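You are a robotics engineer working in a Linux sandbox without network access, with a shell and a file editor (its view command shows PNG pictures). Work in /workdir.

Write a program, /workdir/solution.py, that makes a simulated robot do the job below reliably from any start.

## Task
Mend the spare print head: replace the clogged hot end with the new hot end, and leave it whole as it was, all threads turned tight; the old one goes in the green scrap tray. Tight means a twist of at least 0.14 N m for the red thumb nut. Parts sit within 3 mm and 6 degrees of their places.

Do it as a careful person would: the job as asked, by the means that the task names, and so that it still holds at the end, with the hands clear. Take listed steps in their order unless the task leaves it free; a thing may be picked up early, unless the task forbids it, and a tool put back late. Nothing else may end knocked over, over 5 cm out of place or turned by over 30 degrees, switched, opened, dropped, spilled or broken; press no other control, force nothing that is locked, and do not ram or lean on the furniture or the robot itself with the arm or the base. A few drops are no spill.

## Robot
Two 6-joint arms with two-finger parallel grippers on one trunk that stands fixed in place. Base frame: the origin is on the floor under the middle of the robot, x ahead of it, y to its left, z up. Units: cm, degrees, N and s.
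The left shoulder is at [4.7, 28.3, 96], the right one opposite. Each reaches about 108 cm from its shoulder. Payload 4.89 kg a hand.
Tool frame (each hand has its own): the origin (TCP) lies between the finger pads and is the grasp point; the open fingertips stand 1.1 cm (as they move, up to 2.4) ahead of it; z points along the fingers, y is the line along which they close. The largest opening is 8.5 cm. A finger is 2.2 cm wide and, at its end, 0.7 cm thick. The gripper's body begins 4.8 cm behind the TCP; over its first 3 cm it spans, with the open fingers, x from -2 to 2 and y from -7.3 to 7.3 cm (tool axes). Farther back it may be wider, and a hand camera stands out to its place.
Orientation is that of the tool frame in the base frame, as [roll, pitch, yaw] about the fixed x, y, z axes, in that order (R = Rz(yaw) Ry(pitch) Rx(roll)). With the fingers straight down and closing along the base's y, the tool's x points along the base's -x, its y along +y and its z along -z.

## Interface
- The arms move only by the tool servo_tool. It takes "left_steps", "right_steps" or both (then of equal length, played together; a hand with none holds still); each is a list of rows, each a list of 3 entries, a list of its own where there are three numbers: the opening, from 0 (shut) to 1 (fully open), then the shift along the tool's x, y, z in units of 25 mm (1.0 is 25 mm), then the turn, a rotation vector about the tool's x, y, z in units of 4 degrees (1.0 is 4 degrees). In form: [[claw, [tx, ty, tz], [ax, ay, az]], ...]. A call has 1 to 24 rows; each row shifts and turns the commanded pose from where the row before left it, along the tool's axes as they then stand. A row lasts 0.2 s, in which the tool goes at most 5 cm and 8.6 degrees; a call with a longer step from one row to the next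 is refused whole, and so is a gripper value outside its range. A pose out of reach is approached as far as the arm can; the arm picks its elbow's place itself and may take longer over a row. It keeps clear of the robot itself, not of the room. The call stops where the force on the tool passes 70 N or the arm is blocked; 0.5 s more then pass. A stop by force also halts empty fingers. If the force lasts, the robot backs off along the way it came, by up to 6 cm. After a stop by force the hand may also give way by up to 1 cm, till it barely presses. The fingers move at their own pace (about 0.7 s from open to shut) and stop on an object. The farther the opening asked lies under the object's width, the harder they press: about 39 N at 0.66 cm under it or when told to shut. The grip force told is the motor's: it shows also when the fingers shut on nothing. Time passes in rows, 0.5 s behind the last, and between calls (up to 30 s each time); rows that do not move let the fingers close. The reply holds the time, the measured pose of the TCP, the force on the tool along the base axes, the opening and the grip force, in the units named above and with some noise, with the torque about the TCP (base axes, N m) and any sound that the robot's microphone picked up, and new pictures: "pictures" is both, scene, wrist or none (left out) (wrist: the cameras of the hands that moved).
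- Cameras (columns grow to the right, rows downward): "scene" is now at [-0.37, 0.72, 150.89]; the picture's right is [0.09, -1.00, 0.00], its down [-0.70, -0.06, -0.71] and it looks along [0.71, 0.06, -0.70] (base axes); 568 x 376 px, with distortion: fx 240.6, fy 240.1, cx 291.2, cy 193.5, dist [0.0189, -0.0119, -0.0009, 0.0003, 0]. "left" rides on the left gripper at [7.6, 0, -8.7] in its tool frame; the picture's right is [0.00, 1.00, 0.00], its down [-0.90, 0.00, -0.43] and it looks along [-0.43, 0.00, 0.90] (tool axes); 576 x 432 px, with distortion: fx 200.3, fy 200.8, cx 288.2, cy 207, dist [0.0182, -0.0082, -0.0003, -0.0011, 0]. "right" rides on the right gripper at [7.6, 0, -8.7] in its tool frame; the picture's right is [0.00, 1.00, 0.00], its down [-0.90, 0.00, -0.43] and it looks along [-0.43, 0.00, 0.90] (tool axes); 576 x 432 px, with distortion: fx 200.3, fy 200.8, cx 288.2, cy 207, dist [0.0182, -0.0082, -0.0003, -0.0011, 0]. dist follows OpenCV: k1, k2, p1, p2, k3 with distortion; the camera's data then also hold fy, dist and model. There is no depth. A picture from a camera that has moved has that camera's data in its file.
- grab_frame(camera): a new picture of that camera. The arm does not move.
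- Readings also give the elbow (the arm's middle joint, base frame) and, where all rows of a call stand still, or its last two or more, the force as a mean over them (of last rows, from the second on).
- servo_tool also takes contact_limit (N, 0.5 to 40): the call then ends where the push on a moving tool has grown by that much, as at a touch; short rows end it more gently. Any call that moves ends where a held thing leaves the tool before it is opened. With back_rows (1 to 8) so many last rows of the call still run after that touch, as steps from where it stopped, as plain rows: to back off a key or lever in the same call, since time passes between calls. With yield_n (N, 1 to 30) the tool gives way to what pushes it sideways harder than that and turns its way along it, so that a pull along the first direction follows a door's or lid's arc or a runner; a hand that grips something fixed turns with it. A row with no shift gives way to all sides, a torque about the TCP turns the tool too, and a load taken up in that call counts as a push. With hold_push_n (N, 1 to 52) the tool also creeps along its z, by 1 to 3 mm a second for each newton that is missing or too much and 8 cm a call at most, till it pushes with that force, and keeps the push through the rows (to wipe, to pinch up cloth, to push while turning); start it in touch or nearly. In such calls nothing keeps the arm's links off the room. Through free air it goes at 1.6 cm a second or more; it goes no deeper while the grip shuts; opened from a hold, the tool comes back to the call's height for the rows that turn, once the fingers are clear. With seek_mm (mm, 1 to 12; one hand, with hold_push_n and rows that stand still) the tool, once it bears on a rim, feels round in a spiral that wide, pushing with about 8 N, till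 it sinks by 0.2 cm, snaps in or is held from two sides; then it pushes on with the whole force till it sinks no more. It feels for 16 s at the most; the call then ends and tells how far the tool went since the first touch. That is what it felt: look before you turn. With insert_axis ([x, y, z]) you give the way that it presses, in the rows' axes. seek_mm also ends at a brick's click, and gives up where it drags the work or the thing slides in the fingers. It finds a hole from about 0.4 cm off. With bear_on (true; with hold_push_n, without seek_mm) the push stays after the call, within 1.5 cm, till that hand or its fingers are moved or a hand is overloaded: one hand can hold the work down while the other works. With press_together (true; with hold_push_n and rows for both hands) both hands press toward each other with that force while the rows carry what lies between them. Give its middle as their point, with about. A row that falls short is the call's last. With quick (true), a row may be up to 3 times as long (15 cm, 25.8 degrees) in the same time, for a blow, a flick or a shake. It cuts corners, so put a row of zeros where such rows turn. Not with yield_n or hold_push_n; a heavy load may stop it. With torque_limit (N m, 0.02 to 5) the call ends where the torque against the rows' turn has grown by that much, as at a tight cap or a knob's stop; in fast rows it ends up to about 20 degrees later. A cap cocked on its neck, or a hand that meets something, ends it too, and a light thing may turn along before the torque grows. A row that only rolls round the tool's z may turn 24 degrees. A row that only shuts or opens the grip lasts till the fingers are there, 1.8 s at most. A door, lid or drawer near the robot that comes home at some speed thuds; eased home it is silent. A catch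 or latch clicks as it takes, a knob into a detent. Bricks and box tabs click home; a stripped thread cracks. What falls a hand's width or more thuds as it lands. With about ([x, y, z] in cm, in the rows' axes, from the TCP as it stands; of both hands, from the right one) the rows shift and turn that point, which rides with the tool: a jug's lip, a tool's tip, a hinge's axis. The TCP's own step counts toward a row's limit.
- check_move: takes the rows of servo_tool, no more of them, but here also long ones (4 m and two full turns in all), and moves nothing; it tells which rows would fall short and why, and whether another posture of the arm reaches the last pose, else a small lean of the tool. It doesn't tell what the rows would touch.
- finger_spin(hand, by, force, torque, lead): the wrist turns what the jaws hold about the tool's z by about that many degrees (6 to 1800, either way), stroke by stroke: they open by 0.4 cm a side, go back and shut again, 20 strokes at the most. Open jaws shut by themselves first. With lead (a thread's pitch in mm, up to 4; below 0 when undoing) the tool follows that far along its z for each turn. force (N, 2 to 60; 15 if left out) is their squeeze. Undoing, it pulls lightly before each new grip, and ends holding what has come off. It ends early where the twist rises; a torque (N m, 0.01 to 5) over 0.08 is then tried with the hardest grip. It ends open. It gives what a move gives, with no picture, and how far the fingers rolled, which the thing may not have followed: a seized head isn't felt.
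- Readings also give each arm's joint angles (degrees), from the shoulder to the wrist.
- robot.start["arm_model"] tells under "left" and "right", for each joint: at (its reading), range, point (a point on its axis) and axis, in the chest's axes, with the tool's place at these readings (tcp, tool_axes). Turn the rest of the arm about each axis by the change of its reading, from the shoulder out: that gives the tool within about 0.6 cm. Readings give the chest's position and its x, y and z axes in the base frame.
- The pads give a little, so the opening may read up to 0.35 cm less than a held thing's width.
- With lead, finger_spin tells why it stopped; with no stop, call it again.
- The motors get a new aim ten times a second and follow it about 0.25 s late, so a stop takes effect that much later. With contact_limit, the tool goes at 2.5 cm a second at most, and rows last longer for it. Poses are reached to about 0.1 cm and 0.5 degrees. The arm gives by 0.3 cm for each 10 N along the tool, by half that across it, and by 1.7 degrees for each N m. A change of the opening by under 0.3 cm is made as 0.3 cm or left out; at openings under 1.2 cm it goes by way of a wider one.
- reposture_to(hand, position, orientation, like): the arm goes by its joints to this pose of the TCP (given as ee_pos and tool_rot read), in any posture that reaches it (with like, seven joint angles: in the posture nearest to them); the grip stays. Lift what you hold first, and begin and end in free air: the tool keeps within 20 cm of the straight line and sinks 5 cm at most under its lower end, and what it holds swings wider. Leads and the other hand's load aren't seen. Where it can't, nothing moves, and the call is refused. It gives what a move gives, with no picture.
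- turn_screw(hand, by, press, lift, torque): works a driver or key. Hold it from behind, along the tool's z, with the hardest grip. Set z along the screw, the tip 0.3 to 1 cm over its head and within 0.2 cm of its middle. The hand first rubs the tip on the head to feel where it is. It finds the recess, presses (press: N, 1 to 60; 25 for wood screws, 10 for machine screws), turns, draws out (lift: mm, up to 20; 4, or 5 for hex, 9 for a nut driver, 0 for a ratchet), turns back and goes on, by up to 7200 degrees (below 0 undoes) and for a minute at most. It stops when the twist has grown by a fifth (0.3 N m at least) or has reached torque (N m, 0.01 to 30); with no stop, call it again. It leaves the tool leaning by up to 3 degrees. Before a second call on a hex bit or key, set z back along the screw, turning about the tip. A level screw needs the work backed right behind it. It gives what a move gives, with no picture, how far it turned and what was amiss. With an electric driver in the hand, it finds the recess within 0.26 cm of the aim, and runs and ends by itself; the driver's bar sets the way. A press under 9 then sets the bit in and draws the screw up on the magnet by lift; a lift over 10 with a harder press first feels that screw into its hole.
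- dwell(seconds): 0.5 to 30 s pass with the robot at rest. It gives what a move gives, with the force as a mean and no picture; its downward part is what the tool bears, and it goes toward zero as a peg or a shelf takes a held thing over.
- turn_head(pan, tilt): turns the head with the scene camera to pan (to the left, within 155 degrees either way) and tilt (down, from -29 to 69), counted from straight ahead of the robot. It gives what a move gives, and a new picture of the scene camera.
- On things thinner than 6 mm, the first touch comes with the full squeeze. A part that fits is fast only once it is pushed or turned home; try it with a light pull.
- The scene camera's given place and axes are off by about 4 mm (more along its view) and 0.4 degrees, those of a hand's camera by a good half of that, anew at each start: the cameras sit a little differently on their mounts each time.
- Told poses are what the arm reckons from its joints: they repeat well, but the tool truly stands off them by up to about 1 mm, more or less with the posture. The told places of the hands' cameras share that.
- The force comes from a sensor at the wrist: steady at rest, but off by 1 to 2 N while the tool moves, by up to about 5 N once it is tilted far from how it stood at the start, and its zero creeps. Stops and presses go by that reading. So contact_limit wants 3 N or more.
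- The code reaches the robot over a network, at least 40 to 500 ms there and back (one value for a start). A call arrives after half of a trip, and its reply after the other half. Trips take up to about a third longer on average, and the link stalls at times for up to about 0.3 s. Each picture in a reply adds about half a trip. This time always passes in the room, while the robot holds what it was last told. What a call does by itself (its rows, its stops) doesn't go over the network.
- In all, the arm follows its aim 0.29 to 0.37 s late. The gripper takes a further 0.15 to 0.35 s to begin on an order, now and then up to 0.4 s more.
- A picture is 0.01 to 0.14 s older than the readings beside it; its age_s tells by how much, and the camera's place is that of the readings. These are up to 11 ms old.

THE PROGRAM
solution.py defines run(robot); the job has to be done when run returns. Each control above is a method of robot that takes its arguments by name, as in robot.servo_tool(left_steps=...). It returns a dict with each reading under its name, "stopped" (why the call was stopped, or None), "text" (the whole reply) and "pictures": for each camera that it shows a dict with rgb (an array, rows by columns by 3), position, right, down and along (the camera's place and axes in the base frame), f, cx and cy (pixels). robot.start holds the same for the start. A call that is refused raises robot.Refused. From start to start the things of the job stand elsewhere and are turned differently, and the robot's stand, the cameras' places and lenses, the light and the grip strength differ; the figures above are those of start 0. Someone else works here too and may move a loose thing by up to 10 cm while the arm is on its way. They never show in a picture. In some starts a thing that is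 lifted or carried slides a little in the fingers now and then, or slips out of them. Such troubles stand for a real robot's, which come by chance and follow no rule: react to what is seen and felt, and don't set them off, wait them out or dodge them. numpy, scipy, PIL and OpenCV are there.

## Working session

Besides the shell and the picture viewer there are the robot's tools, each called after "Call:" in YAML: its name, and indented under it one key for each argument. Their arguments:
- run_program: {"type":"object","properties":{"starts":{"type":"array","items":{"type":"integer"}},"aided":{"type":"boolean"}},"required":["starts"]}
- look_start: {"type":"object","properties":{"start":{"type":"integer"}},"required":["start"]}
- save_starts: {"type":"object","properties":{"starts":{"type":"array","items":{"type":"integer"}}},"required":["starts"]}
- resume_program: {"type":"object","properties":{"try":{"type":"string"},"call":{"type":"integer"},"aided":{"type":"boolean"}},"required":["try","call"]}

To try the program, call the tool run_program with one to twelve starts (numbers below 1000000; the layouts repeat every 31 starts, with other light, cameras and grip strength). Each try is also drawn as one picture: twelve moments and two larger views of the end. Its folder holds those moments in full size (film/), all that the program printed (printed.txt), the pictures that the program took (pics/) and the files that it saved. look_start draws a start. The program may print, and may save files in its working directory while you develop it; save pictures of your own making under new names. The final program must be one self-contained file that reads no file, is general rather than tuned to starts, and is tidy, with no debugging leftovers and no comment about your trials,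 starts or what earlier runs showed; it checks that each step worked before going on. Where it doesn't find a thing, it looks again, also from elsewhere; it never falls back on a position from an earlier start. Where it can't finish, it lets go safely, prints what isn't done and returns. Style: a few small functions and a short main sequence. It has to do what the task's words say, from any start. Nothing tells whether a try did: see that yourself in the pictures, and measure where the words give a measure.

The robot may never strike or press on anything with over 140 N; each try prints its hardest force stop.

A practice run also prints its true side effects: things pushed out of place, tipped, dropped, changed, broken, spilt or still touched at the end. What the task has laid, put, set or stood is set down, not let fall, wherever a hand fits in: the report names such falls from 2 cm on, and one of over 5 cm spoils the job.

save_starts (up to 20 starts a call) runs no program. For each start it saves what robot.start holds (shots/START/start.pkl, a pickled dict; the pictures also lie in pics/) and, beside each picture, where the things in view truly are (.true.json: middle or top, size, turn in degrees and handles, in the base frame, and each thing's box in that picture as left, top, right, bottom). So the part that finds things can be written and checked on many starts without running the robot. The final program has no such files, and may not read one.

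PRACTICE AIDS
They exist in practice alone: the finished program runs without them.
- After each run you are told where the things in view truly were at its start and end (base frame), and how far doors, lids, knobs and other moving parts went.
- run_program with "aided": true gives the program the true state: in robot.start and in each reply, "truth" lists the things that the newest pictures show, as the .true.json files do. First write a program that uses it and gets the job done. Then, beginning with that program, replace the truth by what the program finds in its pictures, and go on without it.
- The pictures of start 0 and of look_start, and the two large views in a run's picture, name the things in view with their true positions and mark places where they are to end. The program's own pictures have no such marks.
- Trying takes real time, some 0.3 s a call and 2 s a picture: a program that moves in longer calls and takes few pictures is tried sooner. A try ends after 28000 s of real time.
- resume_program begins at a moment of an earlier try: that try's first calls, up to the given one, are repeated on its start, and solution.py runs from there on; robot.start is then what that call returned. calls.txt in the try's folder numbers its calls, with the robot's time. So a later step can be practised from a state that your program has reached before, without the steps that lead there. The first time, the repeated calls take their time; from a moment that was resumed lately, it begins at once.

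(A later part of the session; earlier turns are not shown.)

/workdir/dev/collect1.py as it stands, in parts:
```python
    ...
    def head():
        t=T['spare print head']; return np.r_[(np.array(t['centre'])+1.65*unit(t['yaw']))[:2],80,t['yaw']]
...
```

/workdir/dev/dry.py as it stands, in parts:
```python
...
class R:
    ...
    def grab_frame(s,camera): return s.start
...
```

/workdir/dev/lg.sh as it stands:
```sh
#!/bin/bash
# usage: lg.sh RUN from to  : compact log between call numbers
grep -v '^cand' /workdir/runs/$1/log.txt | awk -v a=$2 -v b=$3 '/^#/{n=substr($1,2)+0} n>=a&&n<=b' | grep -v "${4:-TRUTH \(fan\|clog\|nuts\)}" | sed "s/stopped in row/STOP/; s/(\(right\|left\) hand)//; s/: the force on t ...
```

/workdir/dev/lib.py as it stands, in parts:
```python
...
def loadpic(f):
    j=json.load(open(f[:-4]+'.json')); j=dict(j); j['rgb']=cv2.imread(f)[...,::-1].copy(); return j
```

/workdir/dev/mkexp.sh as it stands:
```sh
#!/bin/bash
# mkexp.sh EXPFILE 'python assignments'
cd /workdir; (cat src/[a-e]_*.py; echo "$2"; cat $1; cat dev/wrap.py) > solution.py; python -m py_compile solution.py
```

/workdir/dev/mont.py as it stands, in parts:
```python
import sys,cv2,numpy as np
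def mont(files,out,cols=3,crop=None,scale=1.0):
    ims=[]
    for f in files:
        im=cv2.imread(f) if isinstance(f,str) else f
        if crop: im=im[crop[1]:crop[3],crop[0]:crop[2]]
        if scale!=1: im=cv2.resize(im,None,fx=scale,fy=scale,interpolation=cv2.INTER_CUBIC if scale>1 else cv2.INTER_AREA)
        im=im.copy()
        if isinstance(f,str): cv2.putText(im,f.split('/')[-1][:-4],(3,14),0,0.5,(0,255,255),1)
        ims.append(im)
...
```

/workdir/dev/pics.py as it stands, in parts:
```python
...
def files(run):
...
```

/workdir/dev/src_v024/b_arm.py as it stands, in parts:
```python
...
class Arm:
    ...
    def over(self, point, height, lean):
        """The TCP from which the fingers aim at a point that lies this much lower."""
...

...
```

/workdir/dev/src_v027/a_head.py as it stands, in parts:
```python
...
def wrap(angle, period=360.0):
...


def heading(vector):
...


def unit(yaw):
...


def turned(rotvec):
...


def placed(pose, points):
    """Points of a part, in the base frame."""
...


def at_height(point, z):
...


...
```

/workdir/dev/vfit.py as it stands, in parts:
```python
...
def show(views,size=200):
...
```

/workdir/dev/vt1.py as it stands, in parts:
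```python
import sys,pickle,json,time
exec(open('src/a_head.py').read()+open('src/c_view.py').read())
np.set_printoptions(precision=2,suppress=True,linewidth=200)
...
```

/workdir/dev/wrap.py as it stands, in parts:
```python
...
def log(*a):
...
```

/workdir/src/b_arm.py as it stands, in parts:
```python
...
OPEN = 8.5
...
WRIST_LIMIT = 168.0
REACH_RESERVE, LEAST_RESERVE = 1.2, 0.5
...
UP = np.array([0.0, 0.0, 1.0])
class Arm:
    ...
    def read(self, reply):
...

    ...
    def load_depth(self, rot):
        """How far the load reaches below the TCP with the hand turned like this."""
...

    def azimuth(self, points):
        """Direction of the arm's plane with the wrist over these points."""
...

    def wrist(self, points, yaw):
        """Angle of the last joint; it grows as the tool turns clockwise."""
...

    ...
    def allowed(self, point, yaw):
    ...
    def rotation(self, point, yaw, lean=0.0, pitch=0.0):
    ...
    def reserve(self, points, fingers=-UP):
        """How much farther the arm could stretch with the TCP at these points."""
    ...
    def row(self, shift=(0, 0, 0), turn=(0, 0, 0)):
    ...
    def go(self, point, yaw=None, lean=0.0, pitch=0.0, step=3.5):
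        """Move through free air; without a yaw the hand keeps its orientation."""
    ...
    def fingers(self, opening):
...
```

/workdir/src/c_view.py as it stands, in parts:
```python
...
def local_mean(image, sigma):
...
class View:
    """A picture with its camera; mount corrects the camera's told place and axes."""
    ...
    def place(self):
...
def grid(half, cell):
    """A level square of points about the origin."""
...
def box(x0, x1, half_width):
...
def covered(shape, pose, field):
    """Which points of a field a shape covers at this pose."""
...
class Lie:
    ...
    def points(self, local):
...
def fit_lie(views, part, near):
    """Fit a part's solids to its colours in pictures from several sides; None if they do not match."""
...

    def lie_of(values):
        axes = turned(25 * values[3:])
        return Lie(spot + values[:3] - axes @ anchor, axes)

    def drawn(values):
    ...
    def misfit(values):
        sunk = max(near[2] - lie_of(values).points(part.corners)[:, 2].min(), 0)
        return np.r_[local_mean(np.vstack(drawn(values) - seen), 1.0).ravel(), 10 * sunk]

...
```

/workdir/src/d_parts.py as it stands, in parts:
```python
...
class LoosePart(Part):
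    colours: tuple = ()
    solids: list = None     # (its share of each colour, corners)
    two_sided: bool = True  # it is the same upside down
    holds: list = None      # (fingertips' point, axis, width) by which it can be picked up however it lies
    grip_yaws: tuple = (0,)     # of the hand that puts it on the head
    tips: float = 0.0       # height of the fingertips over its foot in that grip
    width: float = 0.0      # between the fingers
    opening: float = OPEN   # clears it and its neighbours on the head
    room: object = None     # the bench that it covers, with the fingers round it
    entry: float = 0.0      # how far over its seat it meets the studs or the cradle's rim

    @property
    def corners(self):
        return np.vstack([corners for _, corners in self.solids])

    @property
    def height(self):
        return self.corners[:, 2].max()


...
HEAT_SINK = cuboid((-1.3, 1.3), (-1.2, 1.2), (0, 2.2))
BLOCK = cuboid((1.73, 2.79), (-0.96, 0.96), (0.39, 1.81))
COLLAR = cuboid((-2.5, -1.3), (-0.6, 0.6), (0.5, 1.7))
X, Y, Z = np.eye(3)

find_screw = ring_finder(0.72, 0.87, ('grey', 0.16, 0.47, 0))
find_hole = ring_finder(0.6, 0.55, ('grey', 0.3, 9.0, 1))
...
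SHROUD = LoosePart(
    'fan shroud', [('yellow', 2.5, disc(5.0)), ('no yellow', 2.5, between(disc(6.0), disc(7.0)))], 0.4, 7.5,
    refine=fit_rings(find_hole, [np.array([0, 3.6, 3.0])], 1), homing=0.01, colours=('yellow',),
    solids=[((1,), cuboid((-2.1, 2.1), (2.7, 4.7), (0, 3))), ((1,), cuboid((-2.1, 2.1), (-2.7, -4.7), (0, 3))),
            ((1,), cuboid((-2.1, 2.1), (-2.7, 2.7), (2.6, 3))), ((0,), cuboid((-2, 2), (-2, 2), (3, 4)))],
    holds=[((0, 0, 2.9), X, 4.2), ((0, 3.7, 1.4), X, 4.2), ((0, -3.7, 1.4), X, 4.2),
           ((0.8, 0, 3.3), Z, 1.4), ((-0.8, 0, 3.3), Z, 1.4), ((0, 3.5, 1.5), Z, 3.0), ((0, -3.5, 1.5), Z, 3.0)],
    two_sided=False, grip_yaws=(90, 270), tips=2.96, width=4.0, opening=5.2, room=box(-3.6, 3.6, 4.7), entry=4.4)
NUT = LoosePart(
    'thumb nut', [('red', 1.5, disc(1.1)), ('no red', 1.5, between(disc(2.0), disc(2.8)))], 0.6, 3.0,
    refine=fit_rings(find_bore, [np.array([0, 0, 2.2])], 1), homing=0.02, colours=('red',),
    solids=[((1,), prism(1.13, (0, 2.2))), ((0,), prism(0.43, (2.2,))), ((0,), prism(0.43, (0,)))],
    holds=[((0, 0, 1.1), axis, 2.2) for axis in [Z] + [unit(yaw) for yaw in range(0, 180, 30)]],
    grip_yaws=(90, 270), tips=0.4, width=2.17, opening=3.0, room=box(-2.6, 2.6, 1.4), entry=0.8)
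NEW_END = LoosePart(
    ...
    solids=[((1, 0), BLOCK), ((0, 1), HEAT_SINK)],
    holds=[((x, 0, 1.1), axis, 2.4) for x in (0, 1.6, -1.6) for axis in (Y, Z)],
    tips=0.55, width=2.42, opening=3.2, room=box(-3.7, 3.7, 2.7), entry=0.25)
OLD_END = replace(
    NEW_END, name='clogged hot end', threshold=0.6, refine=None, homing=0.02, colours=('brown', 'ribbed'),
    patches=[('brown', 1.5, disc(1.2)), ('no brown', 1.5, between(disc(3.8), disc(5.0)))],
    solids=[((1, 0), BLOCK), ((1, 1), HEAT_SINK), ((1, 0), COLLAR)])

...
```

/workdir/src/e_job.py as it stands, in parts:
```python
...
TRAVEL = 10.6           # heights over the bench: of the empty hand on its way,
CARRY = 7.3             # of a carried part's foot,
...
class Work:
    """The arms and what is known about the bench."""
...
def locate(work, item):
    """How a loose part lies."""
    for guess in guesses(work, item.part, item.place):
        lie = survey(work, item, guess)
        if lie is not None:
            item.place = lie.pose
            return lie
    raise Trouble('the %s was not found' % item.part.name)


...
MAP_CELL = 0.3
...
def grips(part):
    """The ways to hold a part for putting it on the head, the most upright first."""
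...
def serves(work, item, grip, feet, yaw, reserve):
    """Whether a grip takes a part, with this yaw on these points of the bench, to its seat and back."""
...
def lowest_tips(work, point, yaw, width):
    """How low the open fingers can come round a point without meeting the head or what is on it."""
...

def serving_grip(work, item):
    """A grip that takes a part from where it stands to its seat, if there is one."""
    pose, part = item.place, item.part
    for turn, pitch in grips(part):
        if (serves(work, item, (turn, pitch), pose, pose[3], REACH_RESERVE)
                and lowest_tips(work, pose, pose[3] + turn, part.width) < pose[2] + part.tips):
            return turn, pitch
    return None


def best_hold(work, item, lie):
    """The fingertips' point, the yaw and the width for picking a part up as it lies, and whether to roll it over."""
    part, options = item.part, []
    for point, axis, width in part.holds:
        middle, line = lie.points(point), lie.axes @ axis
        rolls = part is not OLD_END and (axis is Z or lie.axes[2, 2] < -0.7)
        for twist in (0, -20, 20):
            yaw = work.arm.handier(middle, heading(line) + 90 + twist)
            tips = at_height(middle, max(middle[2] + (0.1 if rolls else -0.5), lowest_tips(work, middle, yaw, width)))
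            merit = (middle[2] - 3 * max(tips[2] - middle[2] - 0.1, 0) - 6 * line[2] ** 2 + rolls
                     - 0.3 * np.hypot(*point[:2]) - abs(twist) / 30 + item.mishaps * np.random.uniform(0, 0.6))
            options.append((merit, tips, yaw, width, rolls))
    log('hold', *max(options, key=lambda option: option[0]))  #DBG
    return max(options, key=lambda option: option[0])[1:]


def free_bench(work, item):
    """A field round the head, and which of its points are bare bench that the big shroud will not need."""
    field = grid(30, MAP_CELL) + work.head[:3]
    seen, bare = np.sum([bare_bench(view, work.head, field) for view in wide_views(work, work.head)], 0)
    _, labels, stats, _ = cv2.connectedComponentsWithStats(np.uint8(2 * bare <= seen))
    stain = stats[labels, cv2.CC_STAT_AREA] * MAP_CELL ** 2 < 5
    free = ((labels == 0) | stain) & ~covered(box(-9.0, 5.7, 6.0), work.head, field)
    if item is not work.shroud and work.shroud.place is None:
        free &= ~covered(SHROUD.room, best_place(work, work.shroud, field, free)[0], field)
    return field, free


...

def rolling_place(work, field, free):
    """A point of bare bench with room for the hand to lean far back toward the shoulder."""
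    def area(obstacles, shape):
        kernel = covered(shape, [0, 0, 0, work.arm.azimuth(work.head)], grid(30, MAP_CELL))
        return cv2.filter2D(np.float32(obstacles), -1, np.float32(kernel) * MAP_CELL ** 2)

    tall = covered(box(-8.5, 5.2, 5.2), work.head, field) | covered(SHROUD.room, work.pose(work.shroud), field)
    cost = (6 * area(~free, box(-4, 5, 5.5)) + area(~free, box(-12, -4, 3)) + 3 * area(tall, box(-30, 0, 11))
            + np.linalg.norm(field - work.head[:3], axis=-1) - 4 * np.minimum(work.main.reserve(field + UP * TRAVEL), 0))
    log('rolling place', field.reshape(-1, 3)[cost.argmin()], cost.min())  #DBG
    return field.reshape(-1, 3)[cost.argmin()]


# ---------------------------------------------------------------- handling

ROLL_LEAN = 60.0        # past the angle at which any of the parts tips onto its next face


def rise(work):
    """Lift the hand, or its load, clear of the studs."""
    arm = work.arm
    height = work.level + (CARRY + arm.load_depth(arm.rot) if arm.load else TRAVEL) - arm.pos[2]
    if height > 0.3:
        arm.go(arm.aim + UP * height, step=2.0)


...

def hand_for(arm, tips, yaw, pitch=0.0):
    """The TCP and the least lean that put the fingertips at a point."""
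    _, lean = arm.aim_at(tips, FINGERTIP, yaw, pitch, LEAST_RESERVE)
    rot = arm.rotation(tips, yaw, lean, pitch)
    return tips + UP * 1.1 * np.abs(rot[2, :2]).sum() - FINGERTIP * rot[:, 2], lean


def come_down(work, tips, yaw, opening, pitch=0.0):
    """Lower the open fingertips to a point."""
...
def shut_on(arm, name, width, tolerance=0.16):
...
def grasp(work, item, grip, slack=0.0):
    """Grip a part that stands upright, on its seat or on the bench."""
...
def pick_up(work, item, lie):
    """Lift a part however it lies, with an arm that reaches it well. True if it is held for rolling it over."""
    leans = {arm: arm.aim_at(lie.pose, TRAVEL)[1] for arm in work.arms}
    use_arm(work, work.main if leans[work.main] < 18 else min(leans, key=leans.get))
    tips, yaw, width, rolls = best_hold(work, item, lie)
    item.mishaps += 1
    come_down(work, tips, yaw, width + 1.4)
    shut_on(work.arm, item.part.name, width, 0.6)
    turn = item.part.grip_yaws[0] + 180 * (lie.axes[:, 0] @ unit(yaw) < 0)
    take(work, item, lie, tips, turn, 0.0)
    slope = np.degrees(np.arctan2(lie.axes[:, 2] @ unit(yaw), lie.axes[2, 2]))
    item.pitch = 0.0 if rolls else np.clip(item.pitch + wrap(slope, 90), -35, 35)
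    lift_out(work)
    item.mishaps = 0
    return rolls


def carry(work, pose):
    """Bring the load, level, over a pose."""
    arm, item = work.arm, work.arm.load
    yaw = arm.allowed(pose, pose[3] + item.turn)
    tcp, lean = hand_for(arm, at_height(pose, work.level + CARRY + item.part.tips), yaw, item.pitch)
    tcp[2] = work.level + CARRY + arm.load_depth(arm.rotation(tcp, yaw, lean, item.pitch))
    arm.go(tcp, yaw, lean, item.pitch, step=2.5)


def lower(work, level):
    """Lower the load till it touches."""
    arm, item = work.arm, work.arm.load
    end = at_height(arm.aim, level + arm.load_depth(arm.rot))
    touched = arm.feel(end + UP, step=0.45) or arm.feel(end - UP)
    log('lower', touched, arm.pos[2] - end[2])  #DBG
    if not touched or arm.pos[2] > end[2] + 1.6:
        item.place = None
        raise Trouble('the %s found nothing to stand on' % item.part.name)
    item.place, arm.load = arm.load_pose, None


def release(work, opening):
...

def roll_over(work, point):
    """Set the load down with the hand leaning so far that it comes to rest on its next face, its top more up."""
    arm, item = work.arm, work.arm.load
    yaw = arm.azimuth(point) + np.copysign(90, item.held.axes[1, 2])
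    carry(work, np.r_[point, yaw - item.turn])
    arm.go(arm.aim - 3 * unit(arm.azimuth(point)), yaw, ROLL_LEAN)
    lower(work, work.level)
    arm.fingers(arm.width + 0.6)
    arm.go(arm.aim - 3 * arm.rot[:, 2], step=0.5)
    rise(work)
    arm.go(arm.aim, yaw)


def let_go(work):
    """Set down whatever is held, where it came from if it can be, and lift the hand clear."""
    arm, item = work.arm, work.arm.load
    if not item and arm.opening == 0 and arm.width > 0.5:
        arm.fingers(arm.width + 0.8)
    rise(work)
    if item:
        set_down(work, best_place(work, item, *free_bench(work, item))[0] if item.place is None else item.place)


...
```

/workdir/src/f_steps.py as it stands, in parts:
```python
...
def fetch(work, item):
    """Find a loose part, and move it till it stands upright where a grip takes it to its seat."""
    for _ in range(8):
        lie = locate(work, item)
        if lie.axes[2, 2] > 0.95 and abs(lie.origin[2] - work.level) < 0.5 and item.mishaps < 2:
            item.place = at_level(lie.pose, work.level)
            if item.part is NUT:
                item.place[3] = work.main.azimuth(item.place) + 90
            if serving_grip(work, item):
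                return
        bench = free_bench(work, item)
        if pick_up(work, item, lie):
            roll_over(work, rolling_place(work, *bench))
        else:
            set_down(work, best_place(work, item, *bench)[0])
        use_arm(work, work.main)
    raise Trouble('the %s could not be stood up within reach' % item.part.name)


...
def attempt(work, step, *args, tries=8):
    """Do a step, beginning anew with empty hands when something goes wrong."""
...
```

View /tmp/m.png

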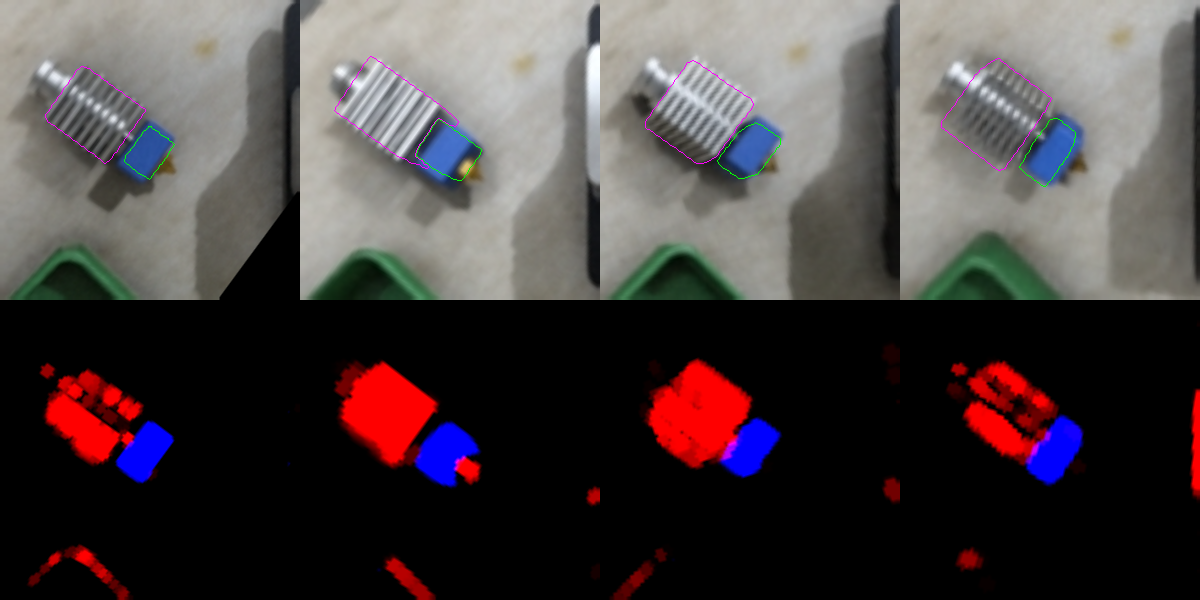

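```bash
cd /workdir && python - <<'EOF'
import re
def sub(f,a,b,n=1):
    s=open(f).read(); assert s.count(a)>=1,(f,a); open(f,'w').write(s.replace(a,b) if n==0 else s.replace(a,b,n))
d='src/d_parts.py'
sub(d,"""    holds: list = None      # (fingertips' point, axis, width) by which it can be picked up however it lies
""","""    holds: list = None      # (point, axis, width) by which it can be picked up however it lies
    rolling_holds: list = None  # those about which it can be rolled upright
    spins: tuple = (0,)     # turns about its own axis that make no difference to a grip
""")
sub(d,"""    two_sided=False, grip_yaws""","""    rolling_holds=[((0, 3.7, 1.0), Y, 2.0), ((0, -3.7, 1.0), Y, 2.0)],
    two_sided=False, grip_yaws""")
sub(d,"""    holds=[((0, 0, 1.1), axis, 2.2) for axis in [Z] + [unit(yaw) for yaw in range(0, 180, 30)]],
""","""    holds=ACROSS_NUT + [((0, 0, 1.1), Z, 2.2)], rolling_holds=ACROSS_NUT,
    spins=(0, 36, -36, 72, -72, 108, -108, 144, -144, 180),
""")
sub(d,"""X, Y, Z = np.eye(3)
""","""X, Y, Z = np.eye(3)
ACROSS_NUT = [((0, 0, 1.1), unit(yaw), 2.2) for yaw in range(0, 180, 30)]
""")
sub(d,"""for axis in (Y, Z)],
""","""for axis in (Y, Z)],
    rolling_holds=[((0.6, 0, 1.1), X, 6.2)],
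""")
sub(d,"""    solids=[((1, 0), BLOCK), ((1, 1), HEAT_SINK), ((1, 0), COLLAR)])""","""    solids=[((1, 0), BLOCK), ((1, 1), HEAT_SINK), ((1, 0), COLLAR)], rolling_holds=[])""")
c='src/c_view.py'
sub(c,"""        return np.r_[local_mean(np.vstack(drawn(values) - seen), 1.0).ravel(), 10 * sunk]""",
"""        return np.r_[local_mean(np.vstack((drawn(values) - seen) * trust), 1.0).ravel(), 10 * sunk]""")
sub(c,"""
    def lie_of(values):""","""    trust = [0.35 if colour == 'ribbed' else 1.0 for colour in part.colours]

    def lie_of(values):""")
e='src/e_job.py'
s=open(e).read()
a=s.index('def serving_grip'); b=s.index('def free_bench')
s=s[:a]+'''def serving_grip(work, item):
    """A grip that takes a part from where it stands to its seat, if there is one."""
    part = item.part
    for turn, pitch in grips(part):
        for spin in part.spins:
            pose = item.place + [0, 0, 0, spin]
            if (serves(work, item, (turn, pitch), pose, pose[3], REACH_RESERVE)
                    and lowest_tips(work, pose, pose[3] + turn, part.width) < pose[2] + part.tips):
                item.place = pose
                return turn, pitch
    return None


def best_hold(work, item, lie):
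    """The fingertips' point, the yaw and the width for picking a part up as it lies, and whether to roll it over."""
    arm, part, top, options = work.arm, item.part, lie.axes[:, 2], []
    for rolls, holds in ((False, part.holds), (True, part.rolling_holds if top[2] < 0.7 else [])):
        for point, axis, width in holds:
            middle, line = lie.points(point), lie.axes @ axis
            for side, twist in ((side, twist) for side in (90, -90) for twist in (0, -20, 20)):
                yaw = heading(line) + side + twist
                tips = at_height(middle, max(middle[2] - 0.5, lowest_tips(work, middle, yaw, width + 0.8)))
                merit = (middle[2] - 3 * max(tips[2] - middle[2] - 0.1, 0) - 6 * line[2] ** 2
                         + rolls * (3 if part.two_sided else 4 + 5 * top @ unit(yaw))
                         - 0.3 * np.hypot(*point[:2]) - abs(twist) / 30 - abs(arm.wrist(middle, yaw)) / 900
                         + item.mishaps * np.random.uniform(0, 0.6))
                if abs(arm.wrist(middle, yaw)) < WRIST_LIMIT:
                    options.append((merit, tips, yaw, width, rolls))
    log('hold', *max(options, key=lambda option: option[0]))  #DBG
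    return max(options, key=lambda option: option[0])[1:]


'''+s[b:]
a=s.index('def rolling_place'); b=s.index('def rise')
s=s[:a]+'''def rolling_place(work, field, free):
    """A point of bare bench, and a yaw across the arm, with room behind it for the hand to pitch far over."""
    def area(obstacles, shape, yaw):
        kernel = np.float32(covered(shape, [0, 0, 0, yaw], grid(30, MAP_CELL)))
        return cv2.filter2D(np.float32(obstacles), -1, kernel * MAP_CELL ** 2)

    tall = covered(box(-8.5, 5.2, 5.2), work.head, field) | covered(SHROUD.room, work.pose(work.shroud), field)
    away = np.linalg.norm(field - work.head[:3], axis=-1) - 4 * np.minimum(work.main.reserve(field + UP * TRAVEL), 0)
    options = []
    for yaw in work.arm.azimuth(work.head) + np.array([-70, 70]):
        cost = (away + 6 * area(~free, box(-4, 4, 5.5), yaw) + 0.3 * area(~free, box(-13, -4, 6), yaw)
                + 3 * area(tall, box(-28, 0, 10), yaw))
        options.append((cost.min(), np.r_[field.reshape(-1, 3)[cost.argmin()], yaw]))
    log('rolling place', options)  #DBG
    return min(options, key=lambda option: option[0])[1]


# ---------------------------------------------------------------- handling

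ROLL = 62.0     # past the angle at which the parts tip onto their next face


'''+s[b:]
a=s.index('def carry'); b=s.index('def lower(')
s=s[:a]+'''def carry(work, pose, roll=0.0):
    """Bring the load over a pose; it is level unless it is to be rolled."""
    arm, item = work.arm, work.arm.load
    yaw, pitch = (pose[3], roll) if roll else (arm.allowed(pose, pose[3] + item.turn), item.pitch)
    _, lean = hand_for(arm, at_height(pose, work.level + CARRY + item.part.tips), yaw, pitch)
    rot = arm.rotation(pose, yaw, lean, pitch)
    tcp = pose[:3] - rot @ item.held.points(UP * item.part.height / 2)
    arm.go(at_height(tcp, work.level + CARRY + arm.load_depth(rot)), yaw, lean, pitch, step=2.5)


'''+s[b:]
a=s.index('def roll_over'); b=s.index('def let_go')
s=s[:a]+'''def roll_over(work, pose):
    """Set the load down on an edge, so far rolled that it comes to rest on its next face."""
    arm = work.arm
    carry(work, pose, ROLL)
    lower(work, pose[2])
    arm.fingers(arm.width + 0.8)
    arm.go(arm.aim - 3.5 * arm.rot[:, 2], step=0.5)
    rise(work)
    arm.go(arm.aim, pose[3])


'''+s[b:]
s=s.replace('''    come_down(work, tips, yaw, width + 1.4)
    shut_on(work.arm, item.part.name, width, 0.6)
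''','''    come_down(work, tips - UP * finger_lift(width), yaw, width + 1.4)
    shut_on(work.arm, item.part.name, width, 0.6)
''')
s=s.replace("item.pitch = 0.0 if rolls else np.clip(item.pitch + wrap(slope, 90), -35, 35)","item.pitch = np.clip(item.pitch + wrap(slope, 90), -35, 35)")
s=s.replace('''def hand_for(''','''def finger_lift(width):
    """How far the fingertips draw back as they open this wide."""
    return 1.33 * ((width - 1.1) / 7.4) ** 2


def hand_for(''')
open(e,'w').write(s)
f='src/f_steps.py'
sub(f,"""            if item.part is NUT:
                item.place[3] = work.main.azimuth(item.place) + 90
""","")
sub(e,"""            item.place = lie.pose
            return lie""","""            if item.part is NUT and item.place is not None and lie.axes[2, 2] > 0.95:
                lie.axes = turned([0, 0, item.place[3]])    # its flats are too fine to be seen
            item.place = lie.pose
            return lie""")
EOF
cat > dev/vfit2.py <<'EOF'
__name__='x'
exec(open('dev/vfit.py').read())
VERB=True
def surveys(run,name):
    L=open('runs/%s/log.txt'%run).read().split('\n'); m=files('runs/'+run)[0]; pics=[]; mount=np.zeros(6); T=None
    for l in L:
        if re.match(r'#\d+ pic',l): pics.append((int(l.split()[0][1:]),l.split()[2]))
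        if l.startswith('calibrate'): mount=np.array(l.split('[')[1].split(']')[0].split(),float)[:6]; side=pics[-1][1]
        if l.startswith('   TRUTH '+name): T=l.split('(',)[-1]
        if l.startswith('fit '+name):
            near=np.array(l.split('[')[2].split(']')[0].split(),float)
            yield [View(loadpic(m[c]),mount if s==side else np.zeros(6),8.5) for c,s in pics[-4:]],np.r_[near[:2],80,0],T
if len(sys.argv)>1:
  ims=[]
  for run in sys.argv[2:]:
    part=globals()[sys.argv[1]]
    for vs,near,T in surveys(run,part.name):
        print(run,T,end=' '); fit_lie(vs,part,near); ims+=show(vs,150)
  mont(ims[:64],'/tmp/m.png',8)
EOF
python dev/vfit2.py NEW_END 032_start23 032_start0
```

```text
032_start23 96.9, -6.7, 81.1), 0.0, 0) fit new hot end [0.86 0.73] [97.4  -6.65 81.12] up [0.09 0.06 0.99] [ 17.24  23.43  17.31 313.29]
032_start23 70.6, 6.5, 81.1), 37.0, 0) fit new hot end [0.85 0.68] [70.94  6.87 81.27] up [-0.08  0.04  1.  ] [22.25 25.92 22.59 81.01]
032_start23 68.8, 6.7, 81.1), 176.0, 0) fit new hot end [0.87 0.73] [68.23  6.75 81.29] up [-0.03  0.14  0.99] [13.59 18.99 13.68 55.02]
032_start23 69.0, 6.7, 81.1), 175.0, 0) fit new hot end [0.86 0.72] [68.47  6.74 81.31] up [-0.03  0.11  0.99] [15.01 20.79 15.11 43.61]
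032_start23 69.1, 6.0, 81.1), 155.0, 0) fit new hot end [0.86 0.74] [68.53  6.28 81.26] up [-0.01  0.04 -1.  ] [ 15.3   20.41  15.08 106.04]
032_start23 69.1, 6.0, 81.1), 155.0, 0) fit new hot end [0.87 0.71] [68.55  6.26 81.29] up [-0.07  0.04  1.  ] [16.96 21.43 17.08 63.34]
032_start0 87.7, -9.8, 81.1), 175.0, 0) fit new hot end [0.87 0.77] [87.15 -9.69 81.36] up [ 0.    0.07 -1.  ] [11.77 19.24 11.65 76.4 ]
032_start0 87.7, -9.8, 81.1), 175.0, 0) fit new hot end [0.89 0.73] [87.13 -9.69 81.31] up [ 0.    0.03 -1.  ] [12.73 20.18 12.69 37.26]
```

```bash
cd /workdir && sed -n '1,47p' runs/032_start0/log.txt | grep -v '^\(#\|drift\|cand\)' | cut -c1-200; sed -n '380,404p' runs/032_start0/log.txt | cut -c1-150; grep -n 'inspect' runs/032_start0/log.txt | sed -n '8,12p' | cut -c1-120; ls dev
```

```text
   TRUTH spare print head ((74.9, -3.9, 83.0), -62.0, 0)
   TRUTH new hot end ((87.7, -9.8, 81.1), 175.0, 0)
   TRUTH green scrap tray ((61.5, 11.3, 81.1), -45.0, 0)
   TRUTH nuts [((72.5, -7.1, 85.7), -62.0, 0), ((78.8, -3.7, 85.7), -62.0, 0)]
STEP set_up ()
inspect print head None [0.64, 0.76, 0.32, 0.99]
inspect print head [ 75.85  -5.71  80.   297.7 ] [0.99, 0.99, 0.97, 0.99]
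inspect print head [ 75.86  -5.7   80.   297.77] [0.99, 0.99, 0.99, 0.99]
inspect print head [ 75.86  -5.7   80.   297.77] [0.99, 0.98, 0.99, 0.99]
height thumb nut -0.6
calibrate 12 [ 0.06  0.32  0.03 -0.14  0.03  0.01 -0.23  0.3   0.  ] [0.04 0.11 0.19]
   TRUTH clogged hot end ((61.8, 11.0, 88.5), -45.0, 0) -> ((61.9, 10.9, 82.5), -45.0, 0)
#197 t400.3 r n17 {'contact_limit': 3.5} [61.42, 11.4, 83.29] [-179.8, -0.3, 135.1] j6 78.7 w 2.42 F [0.2, 0.0, 1.0] Mz 0.01 stopped in row 12 (right 
   TRUTH clogged hot end ((61.9, 10.9, 82.5), -45.0, 0) -> ((61.9, 10.9, 81.5), -45.0, 0)
lower True 0.006
#198 t401.7 r n1  [61.42, 11.4, 83.29] [-179.8, -0.3, 135.1] j6 78.7 w 3.74 F [0.3, -0.2, 0.3] Mz 0.0  aim [0. 0. 0.]
   TRUTH clogged hot end ((61.9, 10.9, 81.5), -45.0, 0) -> ((61.9, 11.0, 81.5), -45.0, 0)
#199 t403.3 r n4  [61.41, 11.42, 90.59] [-179.9, 0.4, 135.1] j6 79.0 w 3.74 F [0.5, -0.1, -0.2] Mz -0.01  aim [ 0.01 -0.02  0.01]
#200 t405.0 r n5  [61.25, 4.44, 91.53] [179.8, -0.2, 89.0] j6 120.3 w 8.5 F [0.7, -0.6, 0.3] Mz 0.0  aim [ 0.04 -0.06 -0.03]
#201 pic right
drift [ 0.02 -0.02  0.  ] aim [ 0.02 -0.03 -0.02]
cand clogged hot end [(0.96, [61.6, 11.2, 80.0, -45.0])]
#202 t406.5 r n2  [61.57, 11.22, 91.52] [179.9, 0.2, 89.0] j6 124.8 w 8.5 F [0.4, -0.5, 0.2] Mz 0.0  aim [ 0.03 -0.02 -0.02]
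#203 pic right
drift [-0.02  0.09  0.  ] aim [ 0.02 -0.01 -0.01]
#204 t408.9 r n7  [61.57, 11.24, 91.47] [-179.9, 0.1, -146.1] j6 -0.2 w 8.5 F [-0.1, -0.4, -0.2] Mz 0.0  aim [ 0.03 -0.04  0.03]
#205 pic right
drift [-0.    0.    0.02] aim [ 0.02 -0.02  0.01]
#206 t411.4 r n7  [61.59, 11.14, 91.46] [-180.0, 0.1, -21.0] j6 -125.4 w 8.5 F [0.2, -0.2, -0.1] Mz 0.0  aim [0.01 0.06 0.04]
#207 pic right
drift [ 0.02 -0.03  0.06] aim [0.01 0.03 0.02]
fit clogged hot end [0.77 0.75] [61.56 11.25 81.5 ] up [-0.71 -0.7   0.08] [261.87 210.27 258.71 607.13]
STEP put_on new hot end
#208 t414.8 r n8  [82.88, -4.94, 91.45] [179.9, 0.1, -42.2] j6 -121.1 w 8.5 F [0.7, 0.0, -0.1] Mz 0.0  aim [0.07 0.   0.05]
#209 pic right
drift [ 0.04 -0.07 -0.02] aim [0.04 0.   0.02]
182:inspect print head [ 75.63  -5.43  80.   297.89] [0.99, 0.98, 0.99, 0.99]
201:inspect print head [ 75.65  -5.44  80.   297.9 ] [0.99, 0.99, 0.99, 0.99]
291:inspect print head [ 75.53  -5.39  80.   298.83] [0.99, 0.99, 0.99, 0.99]
313:inspect print head [ 75.47  -5.4   80.   298.87] [0.99, 0.98, 0.99, 0.97]
331:inspect print head [ 75.51  -5.37  80.   298.85] [0.99, 0.98, 0.99, 0.99]
base.py
collect1.py
dbg.py
dry.py
exp_slip.py
exp_slip2.py
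explore1.py
explore2.py
explore3.py
explore4.py
explore5.py
explore6.py
explore7.py
explore8.py
fit.py
geo.py
lg.sh
lib.py
meas1.py
mkexp.sh
mont.py
pics.py
reach.py
solution_v027.py
src_v024
src_v027
sum.sh
table.py
tr.sh
vcol.py
vfit.py
vfit2.py
vfree.py
vplan.py
vrib.py
vt1.py
vt10.py
vt11.py
vt2.py
vt3.py
vt4.py
vt5.py
vt6.py
vt7.py
vt8.py
vt9.py
wrap.py
```

```bash
cd /workdir && cat > dev/exp_drop.py <<'EOF'

def run(robot):
    import os
    seed = SEED if SEED is not None else int.from_bytes(os.urandom(2), 'big'); rng = np.random.default_rng(seed); print('seed', seed)
    robot.start['pictures'] = {s: robot.grab_frame(camera=s)['pictures'][s] for s in ('left', 'right')}
    work = Work(robot)
    work.head = np.array([75.51, -5.37, 80, 298.85]); work.main.mount = np.array([0.06, 0.32, 0.03, -0.14, 0.03, 0.01])
    work.tray = np.array([61.5, 11.3, 80, -45.0])
    for it, p in zip(work.items, [(84.63, -0.6, 80, 137.9), (62.73, -1.23, 80, 97.9), (82.07, -17.7, 80, 217.96), (61.56, 11.25, 80, -45), (87.13, -9.69, 80, 175)]):
        it.place = np.array(p, float)
    arm = work.main
    for k, mode in PLAN:
        item = work.items[k]
        if not attempt(work, fetch, item, tries=2):
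            print('FAILED first fetch', item.part.name); return
        try:
            bench = free_bench(work, item) if mode == 'roll' else None
            grasp(work, item, serving_grip(work, item), 0.6); rise(work)
            if mode == 'roll':
                release(work, 6) if False else None
                roll_over(work, rolling_place(work, *bench))
            else:
                spot = placed(work.head, [rng.uniform(-6, 6), rng.uniform(-7, 7), 0])
                pose = np.r_[spot, arm.azimuth(spot) + rng.choice([-70, 70])]
                carry(work, pose, rng.uniform(1, 62))
                item.place, arm.load = arm.load_pose, None
                arm.fingers(OPEN); robot.dwell(seconds=1) if False else None
                arm.go(arm.aim + UP * 2, pose[3])
        except Trouble as t:
            print('throw trouble', t)
        n = robot.n; log('THROWN', item.part.name, mode)
        ok = attempt(work, fetch, item, tries=3)
        print(item.part.name, mode, ok, 'calls', n, robot.n, 'truth', robot.T.get(item.part.name), 'place', item.place)
        if not ok: return
EOF
sed -i 's#cat src/\[a-e\]_\*.py#cat src/[a-f]_*.py#' dev/mkexp.sh; dev/mkexp.sh dev/exp_drop.py "SEED=1; PLAN=[(0,'roll'),(4,'drop'),(2,'drop'),(0,'drop')]"
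```

```text
(no output)
```

Call:
resume_program:
  try: "runs/032_start0"
  call: 199
  aided: true

```text
start 0: the program ran to its end; ended at 749 s after 213 calls; force stops 0; side effects: ph shroud is still touched; picture: runs/033_start0/film.png
truly, at the start (base frame, cm): spare print head middle [74.9, -3.9, 83.0], turned -62.0 degrees; new hot end middle [87.7, -9.8, 81.1], turned 175.0 degrees; fan shroud middle [75.7, -5.4, 83.6], turned -62.0 degrees; red thumb nut middle [72.5, -7.1, 85.7], turned -62.0 degrees; red thumb nut middle [78.8, -3.7, 85.7], turned -62.0 degrees; clogged hot end middle [75.9, -5.9, 83.0], turned -62.0 degrees; green scrap tray top [61.5, 11.3, 80.4], turned -45.0 degrees; cross screwdriver middle [62.9, 46.0, 92.5], turned 39.0 degrees; green scrap tray middle [61.5, 11.3, 81.1], turned -45.0 degrees; red spare gear middle [70.7, 26.2, 80.7], turned -5.0 degrees; blue spare gear middle [77.1, 24.7, 80.7], turned -25.0 degrees; yellow spare gear middle [77.8, 18.4, 80.7], turned -45.0 degrees; yellow filament offcut middle [77.9, 29.9, 80.1], turned -37.0 degrees; dryer heat dial middle [88.8, 21.7, 84.2], turned to 0.0 degrees (shut 0.0, open 240.0); wiping cloth middle [45.5, 62.2, 91.3], its own corners [[28.5, 62.5, 91.3], [44.6, 45.6, 91.4], [61.7, 61.8, 91.3], [45.6, 78.6, 91.3]], 100% lying open; printed case lid middle [85.9, 12.4, 80.8], turned -41.0 degrees
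truly, at the end (base frame, cm): spare print head middle [74.7, -4.0, 83.0], turned -61.0 degrees; new hot end middle [88.4, -9.8, 81.1], turned -92.0 degrees; fan shroud middle [72.5, -7.9, 83.9], turned 28.0 degrees; red thumb nut middle [62.8, -1.2, 81.1], turned -29.0 degrees; clogged hot end middle [61.9, 11.0, 81.5], turned -45.0 degrees; green scrap tray top [61.5, 11.3, 80.4], turned -45.0 degrees; green scrap tray middle [61.5, 11.3, 81.1], turned -45.0 degrees; printed case lid middle [86.1, 12.8, 80.8], turned -38.0 degrees; cross screwdriver middle [62.9, 46.0, 92.5], turned 39.0 degrees; yellow spare gear middle [77.8, 18.4, 80.7], turned -45.0 degrees; hex key middle [103.9, -9.2, 80.2], turned 130.0 degrees; half printed block middle [96.5, 9.5, 80.6], turned -17.0 degrees; pliers middle [103.9, 0.4, 80.8], turned -37.0 degrees; wiping cloth middle [45.5, 62.2, 91.3], its own corners [[28.5, 62.5, 91.3], [44.6, 45.6, 91.4], [61.7, 61.8, 91.3], [45.6, 78.6, 91.3]], 100% lying open; white calibration cube middle [101.1, 10.6, 81.0], turned -37.0 degrees; dryer heat dial middle [88.8, 21.7, 84.2], turned to 0.0 degrees (shut 0.0, open 240.0)
truly, parts that move: dryer heat dial turns from 0 (shut) to 240 (open) degrees: 0 at the start, 0 to 0 on the way, 0 at the end; dryer start button slides from 0 (shut) to 2 (open) mm: -0 at the start, -0 to -0 on the way, -0 at the end
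seed 1
thumb nut roll True calls 29 93 truth None place [ 94.05 -21.86  80.   213.94]
new hot end drop True calls 108 142 truth ((87.7, -9.8, 81.1), 175.0, 0) place [ 88.25  -9.21  80.   -90.89]
fetch: the fingers met something on their way down
fetch: the fingers met something on their way down
fetch: the fingers met something on their way down
fan shroud drop False calls 157 213 truth ((82.1, -17.8, 82.0), -142.0, 0) place [70.68 -8.42 83.38 33.71]
calls 213 time 748.5 cpu 14
```

```bash
cd /workdir; cat > dev/ev.sh <<'EOF'
#!/bin/bash
# ev.sh RUN [from to] : events only
awk -v a=${2:-0} -v b=${3:-99999} '/^#/{n=substr($1,2)+0; if ($0 ~ /stopped/ && n>=a && n<=b) print; next} n>=a&&n<=b{print n": "$0}' /workdir/runs/$1/log.txt | grep -v "^[0-9]*: \(drift\|cand\|inspect\|place fan${X}\)" | sed "s/np.float64//g; s/array//g; s/  */ /g; s/{'contact_limit': /cl/; s/stopped in row.*/STOP/; s/TRUTH \(.*\) ((.*-> /T \1 /" | cut -c1-${W:-150}
EOF
chmod +x dev/ev.sh; dev/ev.sh 033_start0
```

```text
: TRUTH spare print head ((74.7, -3.9, 83.0), -61.0, 0)
: TRUTH new hot end ((87.7, -9.8, 81.1), 175.0, 0)
: TRUTH green scrap tray ((61.5, 11.3, 81.1), -45.0, 0)
: TRUTH nuts [((62.8, -1.2, 81.1), -29.0, 0), ((84.7, -0.6, 81.1), 12.0, 0)]
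2: STEP fetch thumb nut
10: fit thumb nut [0.82] [84.68 -0.62 81.09] up [-0.02 -0.01 -1. ] [ 78.51 242.01 77.93 241.92]
21: TRUTH nuts [((62.8, -1.2, 81.1), -29.0, 0), ((84.7, -0.7, 81.1), 12.0, 0)]
22: TRUTH nuts [((62.8, -1.2, 81.1), -29.0, 0), ((84.7, -0.7, 88.4), 12.0, 0)]
22: rolling place [((58.38997210498432), ([ 93.21, -2.07, 80. , -52.03])), ((30.294727017026464), ([ 94.71, -21.27, 80. , 87.97]))]
23: TRUTH nuts [((62.8, -1.2, 81.1), -29.0, 0), ((94.8, -21.3, 88.8), 30.0, 62)]
24: TRUTH nuts [((62.8, -1.2, 81.1), -29.0, 0), ((94.7, -21.2, 82.5), 31.0, 62)]
#25 t444.4 r n17 cl3.5} [94.7, -22.78, 82.13] [-179.9, -61.9, 88.1] j6 72.9 w 2.13 F [2.1, -0.8, 3.0] Mz 0.29 STOP
25: TRUTH nuts [((62.8, -1.2, 81.1), -29.0, 0), ((94.7, -21.3, 81.4), 31.0, 62)]
25: lower True -0.116
26: TRUTH nuts [((62.8, -1.2, 81.1), -29.0, 0), ((94.4, -22.4, 81.1), -2.0, 90)]
29: THROWN thumb nut roll
29: STEP fetch thumb nut
37: fit thumb nut [0.82] [ 94.34 -22.44 80.92] up [-0.03 1. -0.03] [230.68 107.61 231.22 109.99]
45: hold 83.745 [ 94.34 -22.44 80.42] -88.296 2.2 True
48: TRUTH nuts [((62.8, -1.2, 81.1), -29.0, 0), ((94.4, -22.4, 81.1), 1.0, 90)]
49: TRUTH nuts [((62.8, -1.2, 81.1), -29.0, 0), ((94.3, -22.4, 82.0), 1.0, 90)]
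50: TRUTH nuts [((62.8, -1.2, 81.1), -29.0, 0), ((94.3, -22.4, 88.6), 1.0, 90)]
50: rolling place [((52.946548584597615), ([ 94.71, -3.57, 80. , -52.03])), ((44.06438782144293), ([ 98.01, -29.67, 80. , 87.97]))]
51: TRUTH nuts [((62.8, -1.2, 81.1), -29.0, 0), ((98.0, -29.9, 88.8), -116.0, 28)]
52: TRUTH nuts [((62.8, -1.2, 81.1), -29.0, 0), ((97.9, -29.9, 82.5), -116.0, 28)]
#53 t498.1 r n17 cl3.5} [97.89, -31.32, 82.17] [174.7, -62.2, 91.2] j6 65.5 w 2.24 F [2.2, -1.5, 3.1] Mz 0.32 STOP
53: TRUTH nuts [((62.8, -1.2, 81.1), -29.0, 0), ((98.0, -29.8, 81.3), -116.0, 28)]
53: lower True -0.183
54: TRUTH nuts [((62.8, -1.2, 81.1), -29.0, 0), ((97.6, -28.0, 81.1), 178.0, 90)]
65: fit thumb nut [0.82] [ 97.55 -27.85 80.98] up [0.02 1. 0.03] [228.94 113.67 228.06 113.66]
73: hold 83.638 [ 97.55 -27.85 80.48] 268.232 2.2 True
77: TRUTH nuts [((62.8, -1.2, 81.1), -29.0, 0), ((97.6, -28.0, 82.0), 178.0, 90)]
78: TRUTH nuts [((62.8, -1.2, 81.1), -29.0, 0), ((97.5, -28.0, 88.5), 178.0, 90)]
78: rolling place [((55.58393374678755), ([ 94.71, -3.87, 80. , -52.03])), ((37.92847424970745), ([ 94.11, -20.97, 80. , 87.97]))]
79: TRUTH nuts [((62.8, -1.2, 81.1), -29.0, 0), ((94.2, -21.0, 89.0), -41.0, 152)]
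80: TRUTH nuts [((62.8, -1.2, 81.1), -29.0, 0), ((94.2, -20.9, 82.7), -41.0, 152)]
#81 t552.9 r n17 cl3.5} [94.11, -22.86, 82.27] [179.9, -62.2, 88.0] j6 72.7 w 2.2 F [2.1, -0.3, 2.9] Mz 0.28 STOP
81: TRUTH nuts [((62.8, -1.2, 81.1), -29.0, 0), ((94.2, -21.0, 81.5), -41.0, 152)]
81: lower True -0.174
93: fit thumb nut [0.77] [ 94.05 -21.86 80.86] up [ 0. -0.01 -1. ] [102.18 266.3 101.64 270.97]
93: STEP fetch new hot end
101: fit new hot end [0.88 0.78] [87.12 -9.69 81.38] up [ 0.02 0.06 -1. ] [10.68 17.96 10.64 69.68]
108: THROWN new hot end drop
108: STEP fetch new hot end
116: fit new hot end [0.88 0.68] [84.1 4.41 81.29] up [ 0.04 -0.06 -1. ] [ 28.79 34.08 28.74 249.83]
124: hold 81.259 [83.47 3.47 80.82] 236.43 2.4 False
129: place new hot end 42.28 [ 88.41 -8.97 80. 267.97] (0, 0)
#132 t639.2 r n17 cl3.5} [88.42, -9.06, 83.23] [179.7, 1.6, 88.1] j6 105.5 w 2.42 F [0.0, 0.0, 0.3] Mz 0.01 STOP
132: lower True 0.192
142: fit new hot end [0.89 0.79] [ 88.31 -10.32 81.23] up [0.06 0.01 1. ] [ 9.24 11.03 9.64 25.58]
142: STEP fetch fan shroud
150: fit fan shroud [0.86] [ 82.05 -17.74 82.36] up [ 0. -0.02 1. ] [ 32.94 1744.54 662.89 218.9 ]
157: THROWN fan shroud drop
157: STEP fetch fan shroud
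165: fit fan shroud [0.81] [72.91 -7.72 83.77] up [0.94 0.29 0.15] [ 295.91 1239.11 275.56 81.37]
173: hold 90.134 [ 72.78 -11.63 82.94] -2.384 2.0 True
#175 t699.7 r n16 cl3.5} [72.8, -11.64, 88.39] [-179.8, -0.2, -2.4] j6 -163.8 w 3.39 F [0.3, 0.2, 0.5] Mz 0.01 STOP
175: TROUBLE the fingers met something on their way down
175: STEP fetch fan shroud
184: fit fan shroud [0.8] [72.91 -7.72 83.68] up [0.95 0.3 0.13] [ 315.1 1129.03 363.71 82.03]
192: hold 90.641 [ 72.78 -11.64 82.88] -2.27 2.0 True
#194 t724.2 r n16 cl3.5} [72.8, -11.64, 88.37] [-179.9, -0.1, -2.3] j6 -163.8 w 3.36 F [0.8, -0.1, 0.2] Mz 0.0 STOP
194: TROUBLE the fingers met something on their way down
194: STEP fetch fan shroud
203: fit fan shroud [0.81] [72.88 -7.73 83.68] up [0.95 0.3 0.13] [ 314.5 1143.01 329.37 79.37]
211: hold 90.746 [ 72.75 -11.65 82.87] -2.286 2.0 True
#213 t748.5 r n16 cl3.5} [72.78, -11.7, 88.37] [-179.8, -0.3, -2.2] j6 -164.0 w 3.43 F [0.5, 0.1, -0.1] Mz 0.01 STOP
213: TROUBLE the fingers met something on their way down
```

```bash
cd /workdir && dev/lg.sh 033_start0 79 86 zzz | cut -c1-170; python dev/pics.py runs/033_start0 89 91 93 161 163 165 -c 3; grep -c truth runs/033_start0/calls.txt; sed -n '1,3p;80,84p' runs/033_start0/calls.txt | cut -c1-200
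```

```text
#79 t545.9 r n16  [94.14, -22.84, 89.78] [179.8, -61.8, 88.5] j6 72.3 w 2.2 F [2.0, -1.5, 1.9] Mz 0.28  aim [-0.1   0.01 -0.04]
   TRUTH nuts [((62.8, -1.2, 81.1), -29.0, 0), ((94.2, -21.0, 89.0), -41.0, 152)]
#80 t549.6 r n15 cl3.5} [94.13, -22.76, 83.46] [179.7, -61.8, 88.6] j6 72.4 w 2.2 F [1.7, -1.3, 2.2] Mz 0.25  aim [-0.04 -0.07 -0.02]
   TRUTH nuts [((62.8, -1.2, 81.1), -29.0, 0), ((94.2, -20.9, 82.7), -41.0, 152)]
#81 t552.9 r n17 cl3.5} [94.11, -22.86, 82.27] [179.9, -62.2, 88.0] j6 72.7 w 2.2 F [2.1, -0.3, 2.9] Mz 0.28 STOP 13  force
   TRUTH nuts [((62.8, -1.2, 81.1), -29.0, 0), ((94.2, -21.0, 81.5), -41.0, 152)]
lower True -0.174
#82 t554.7 r n1  [94.11, -22.86, 82.27] [180.0, -62.2, 88.0] j6 72.7 w 3.01 F [1.9, -0.8, 2.1] Mz 0.27  aim [0. 0. 0.]
#83 t556.9 r n7  [93.98, -26.0, 83.88] [180.0, -62.2, 88.0] j6 68.7 w 3.01 F [2.2, -1.5, 1.8] Mz 0.31  aim [0.02 0.05 0.02]
#84 t558.5 r n4  [94.0, -26.01, 90.62] [179.9, -62.1, 88.0] j6 68.8 w 3.01 F [2.0, -1.4, 1.6] Mz 0.28  aim [-0.01  0.03 -0.01]
#85 t561.0 r n8  [94.01, -25.97, 90.58] [179.9, 0.3, 88.0] j6 93.8 w 3.01 F [0.1, -0.3, -0.3] Mz 0.0  aim [-0.01 -0.02  0.04]
#86 t562.6 r n3  [90.73, -26.53, 91.53] [179.7, 0.0, 60.3] j6 121.1 w 8.5 F [0.5, -0.1, -0.1] Mz 0.01  aim [-0.02 -0.   -0.03]
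0
1 2.3 s servo_tool
2 4.0 s servo_tool
3 7.7 s servo_tool
80 153.3 s servo_tool
81 154.8 s servo_tool
82 156.2 s servo_tool
83 157.6 s servo_tool
84 158.7 s servo_tool
```

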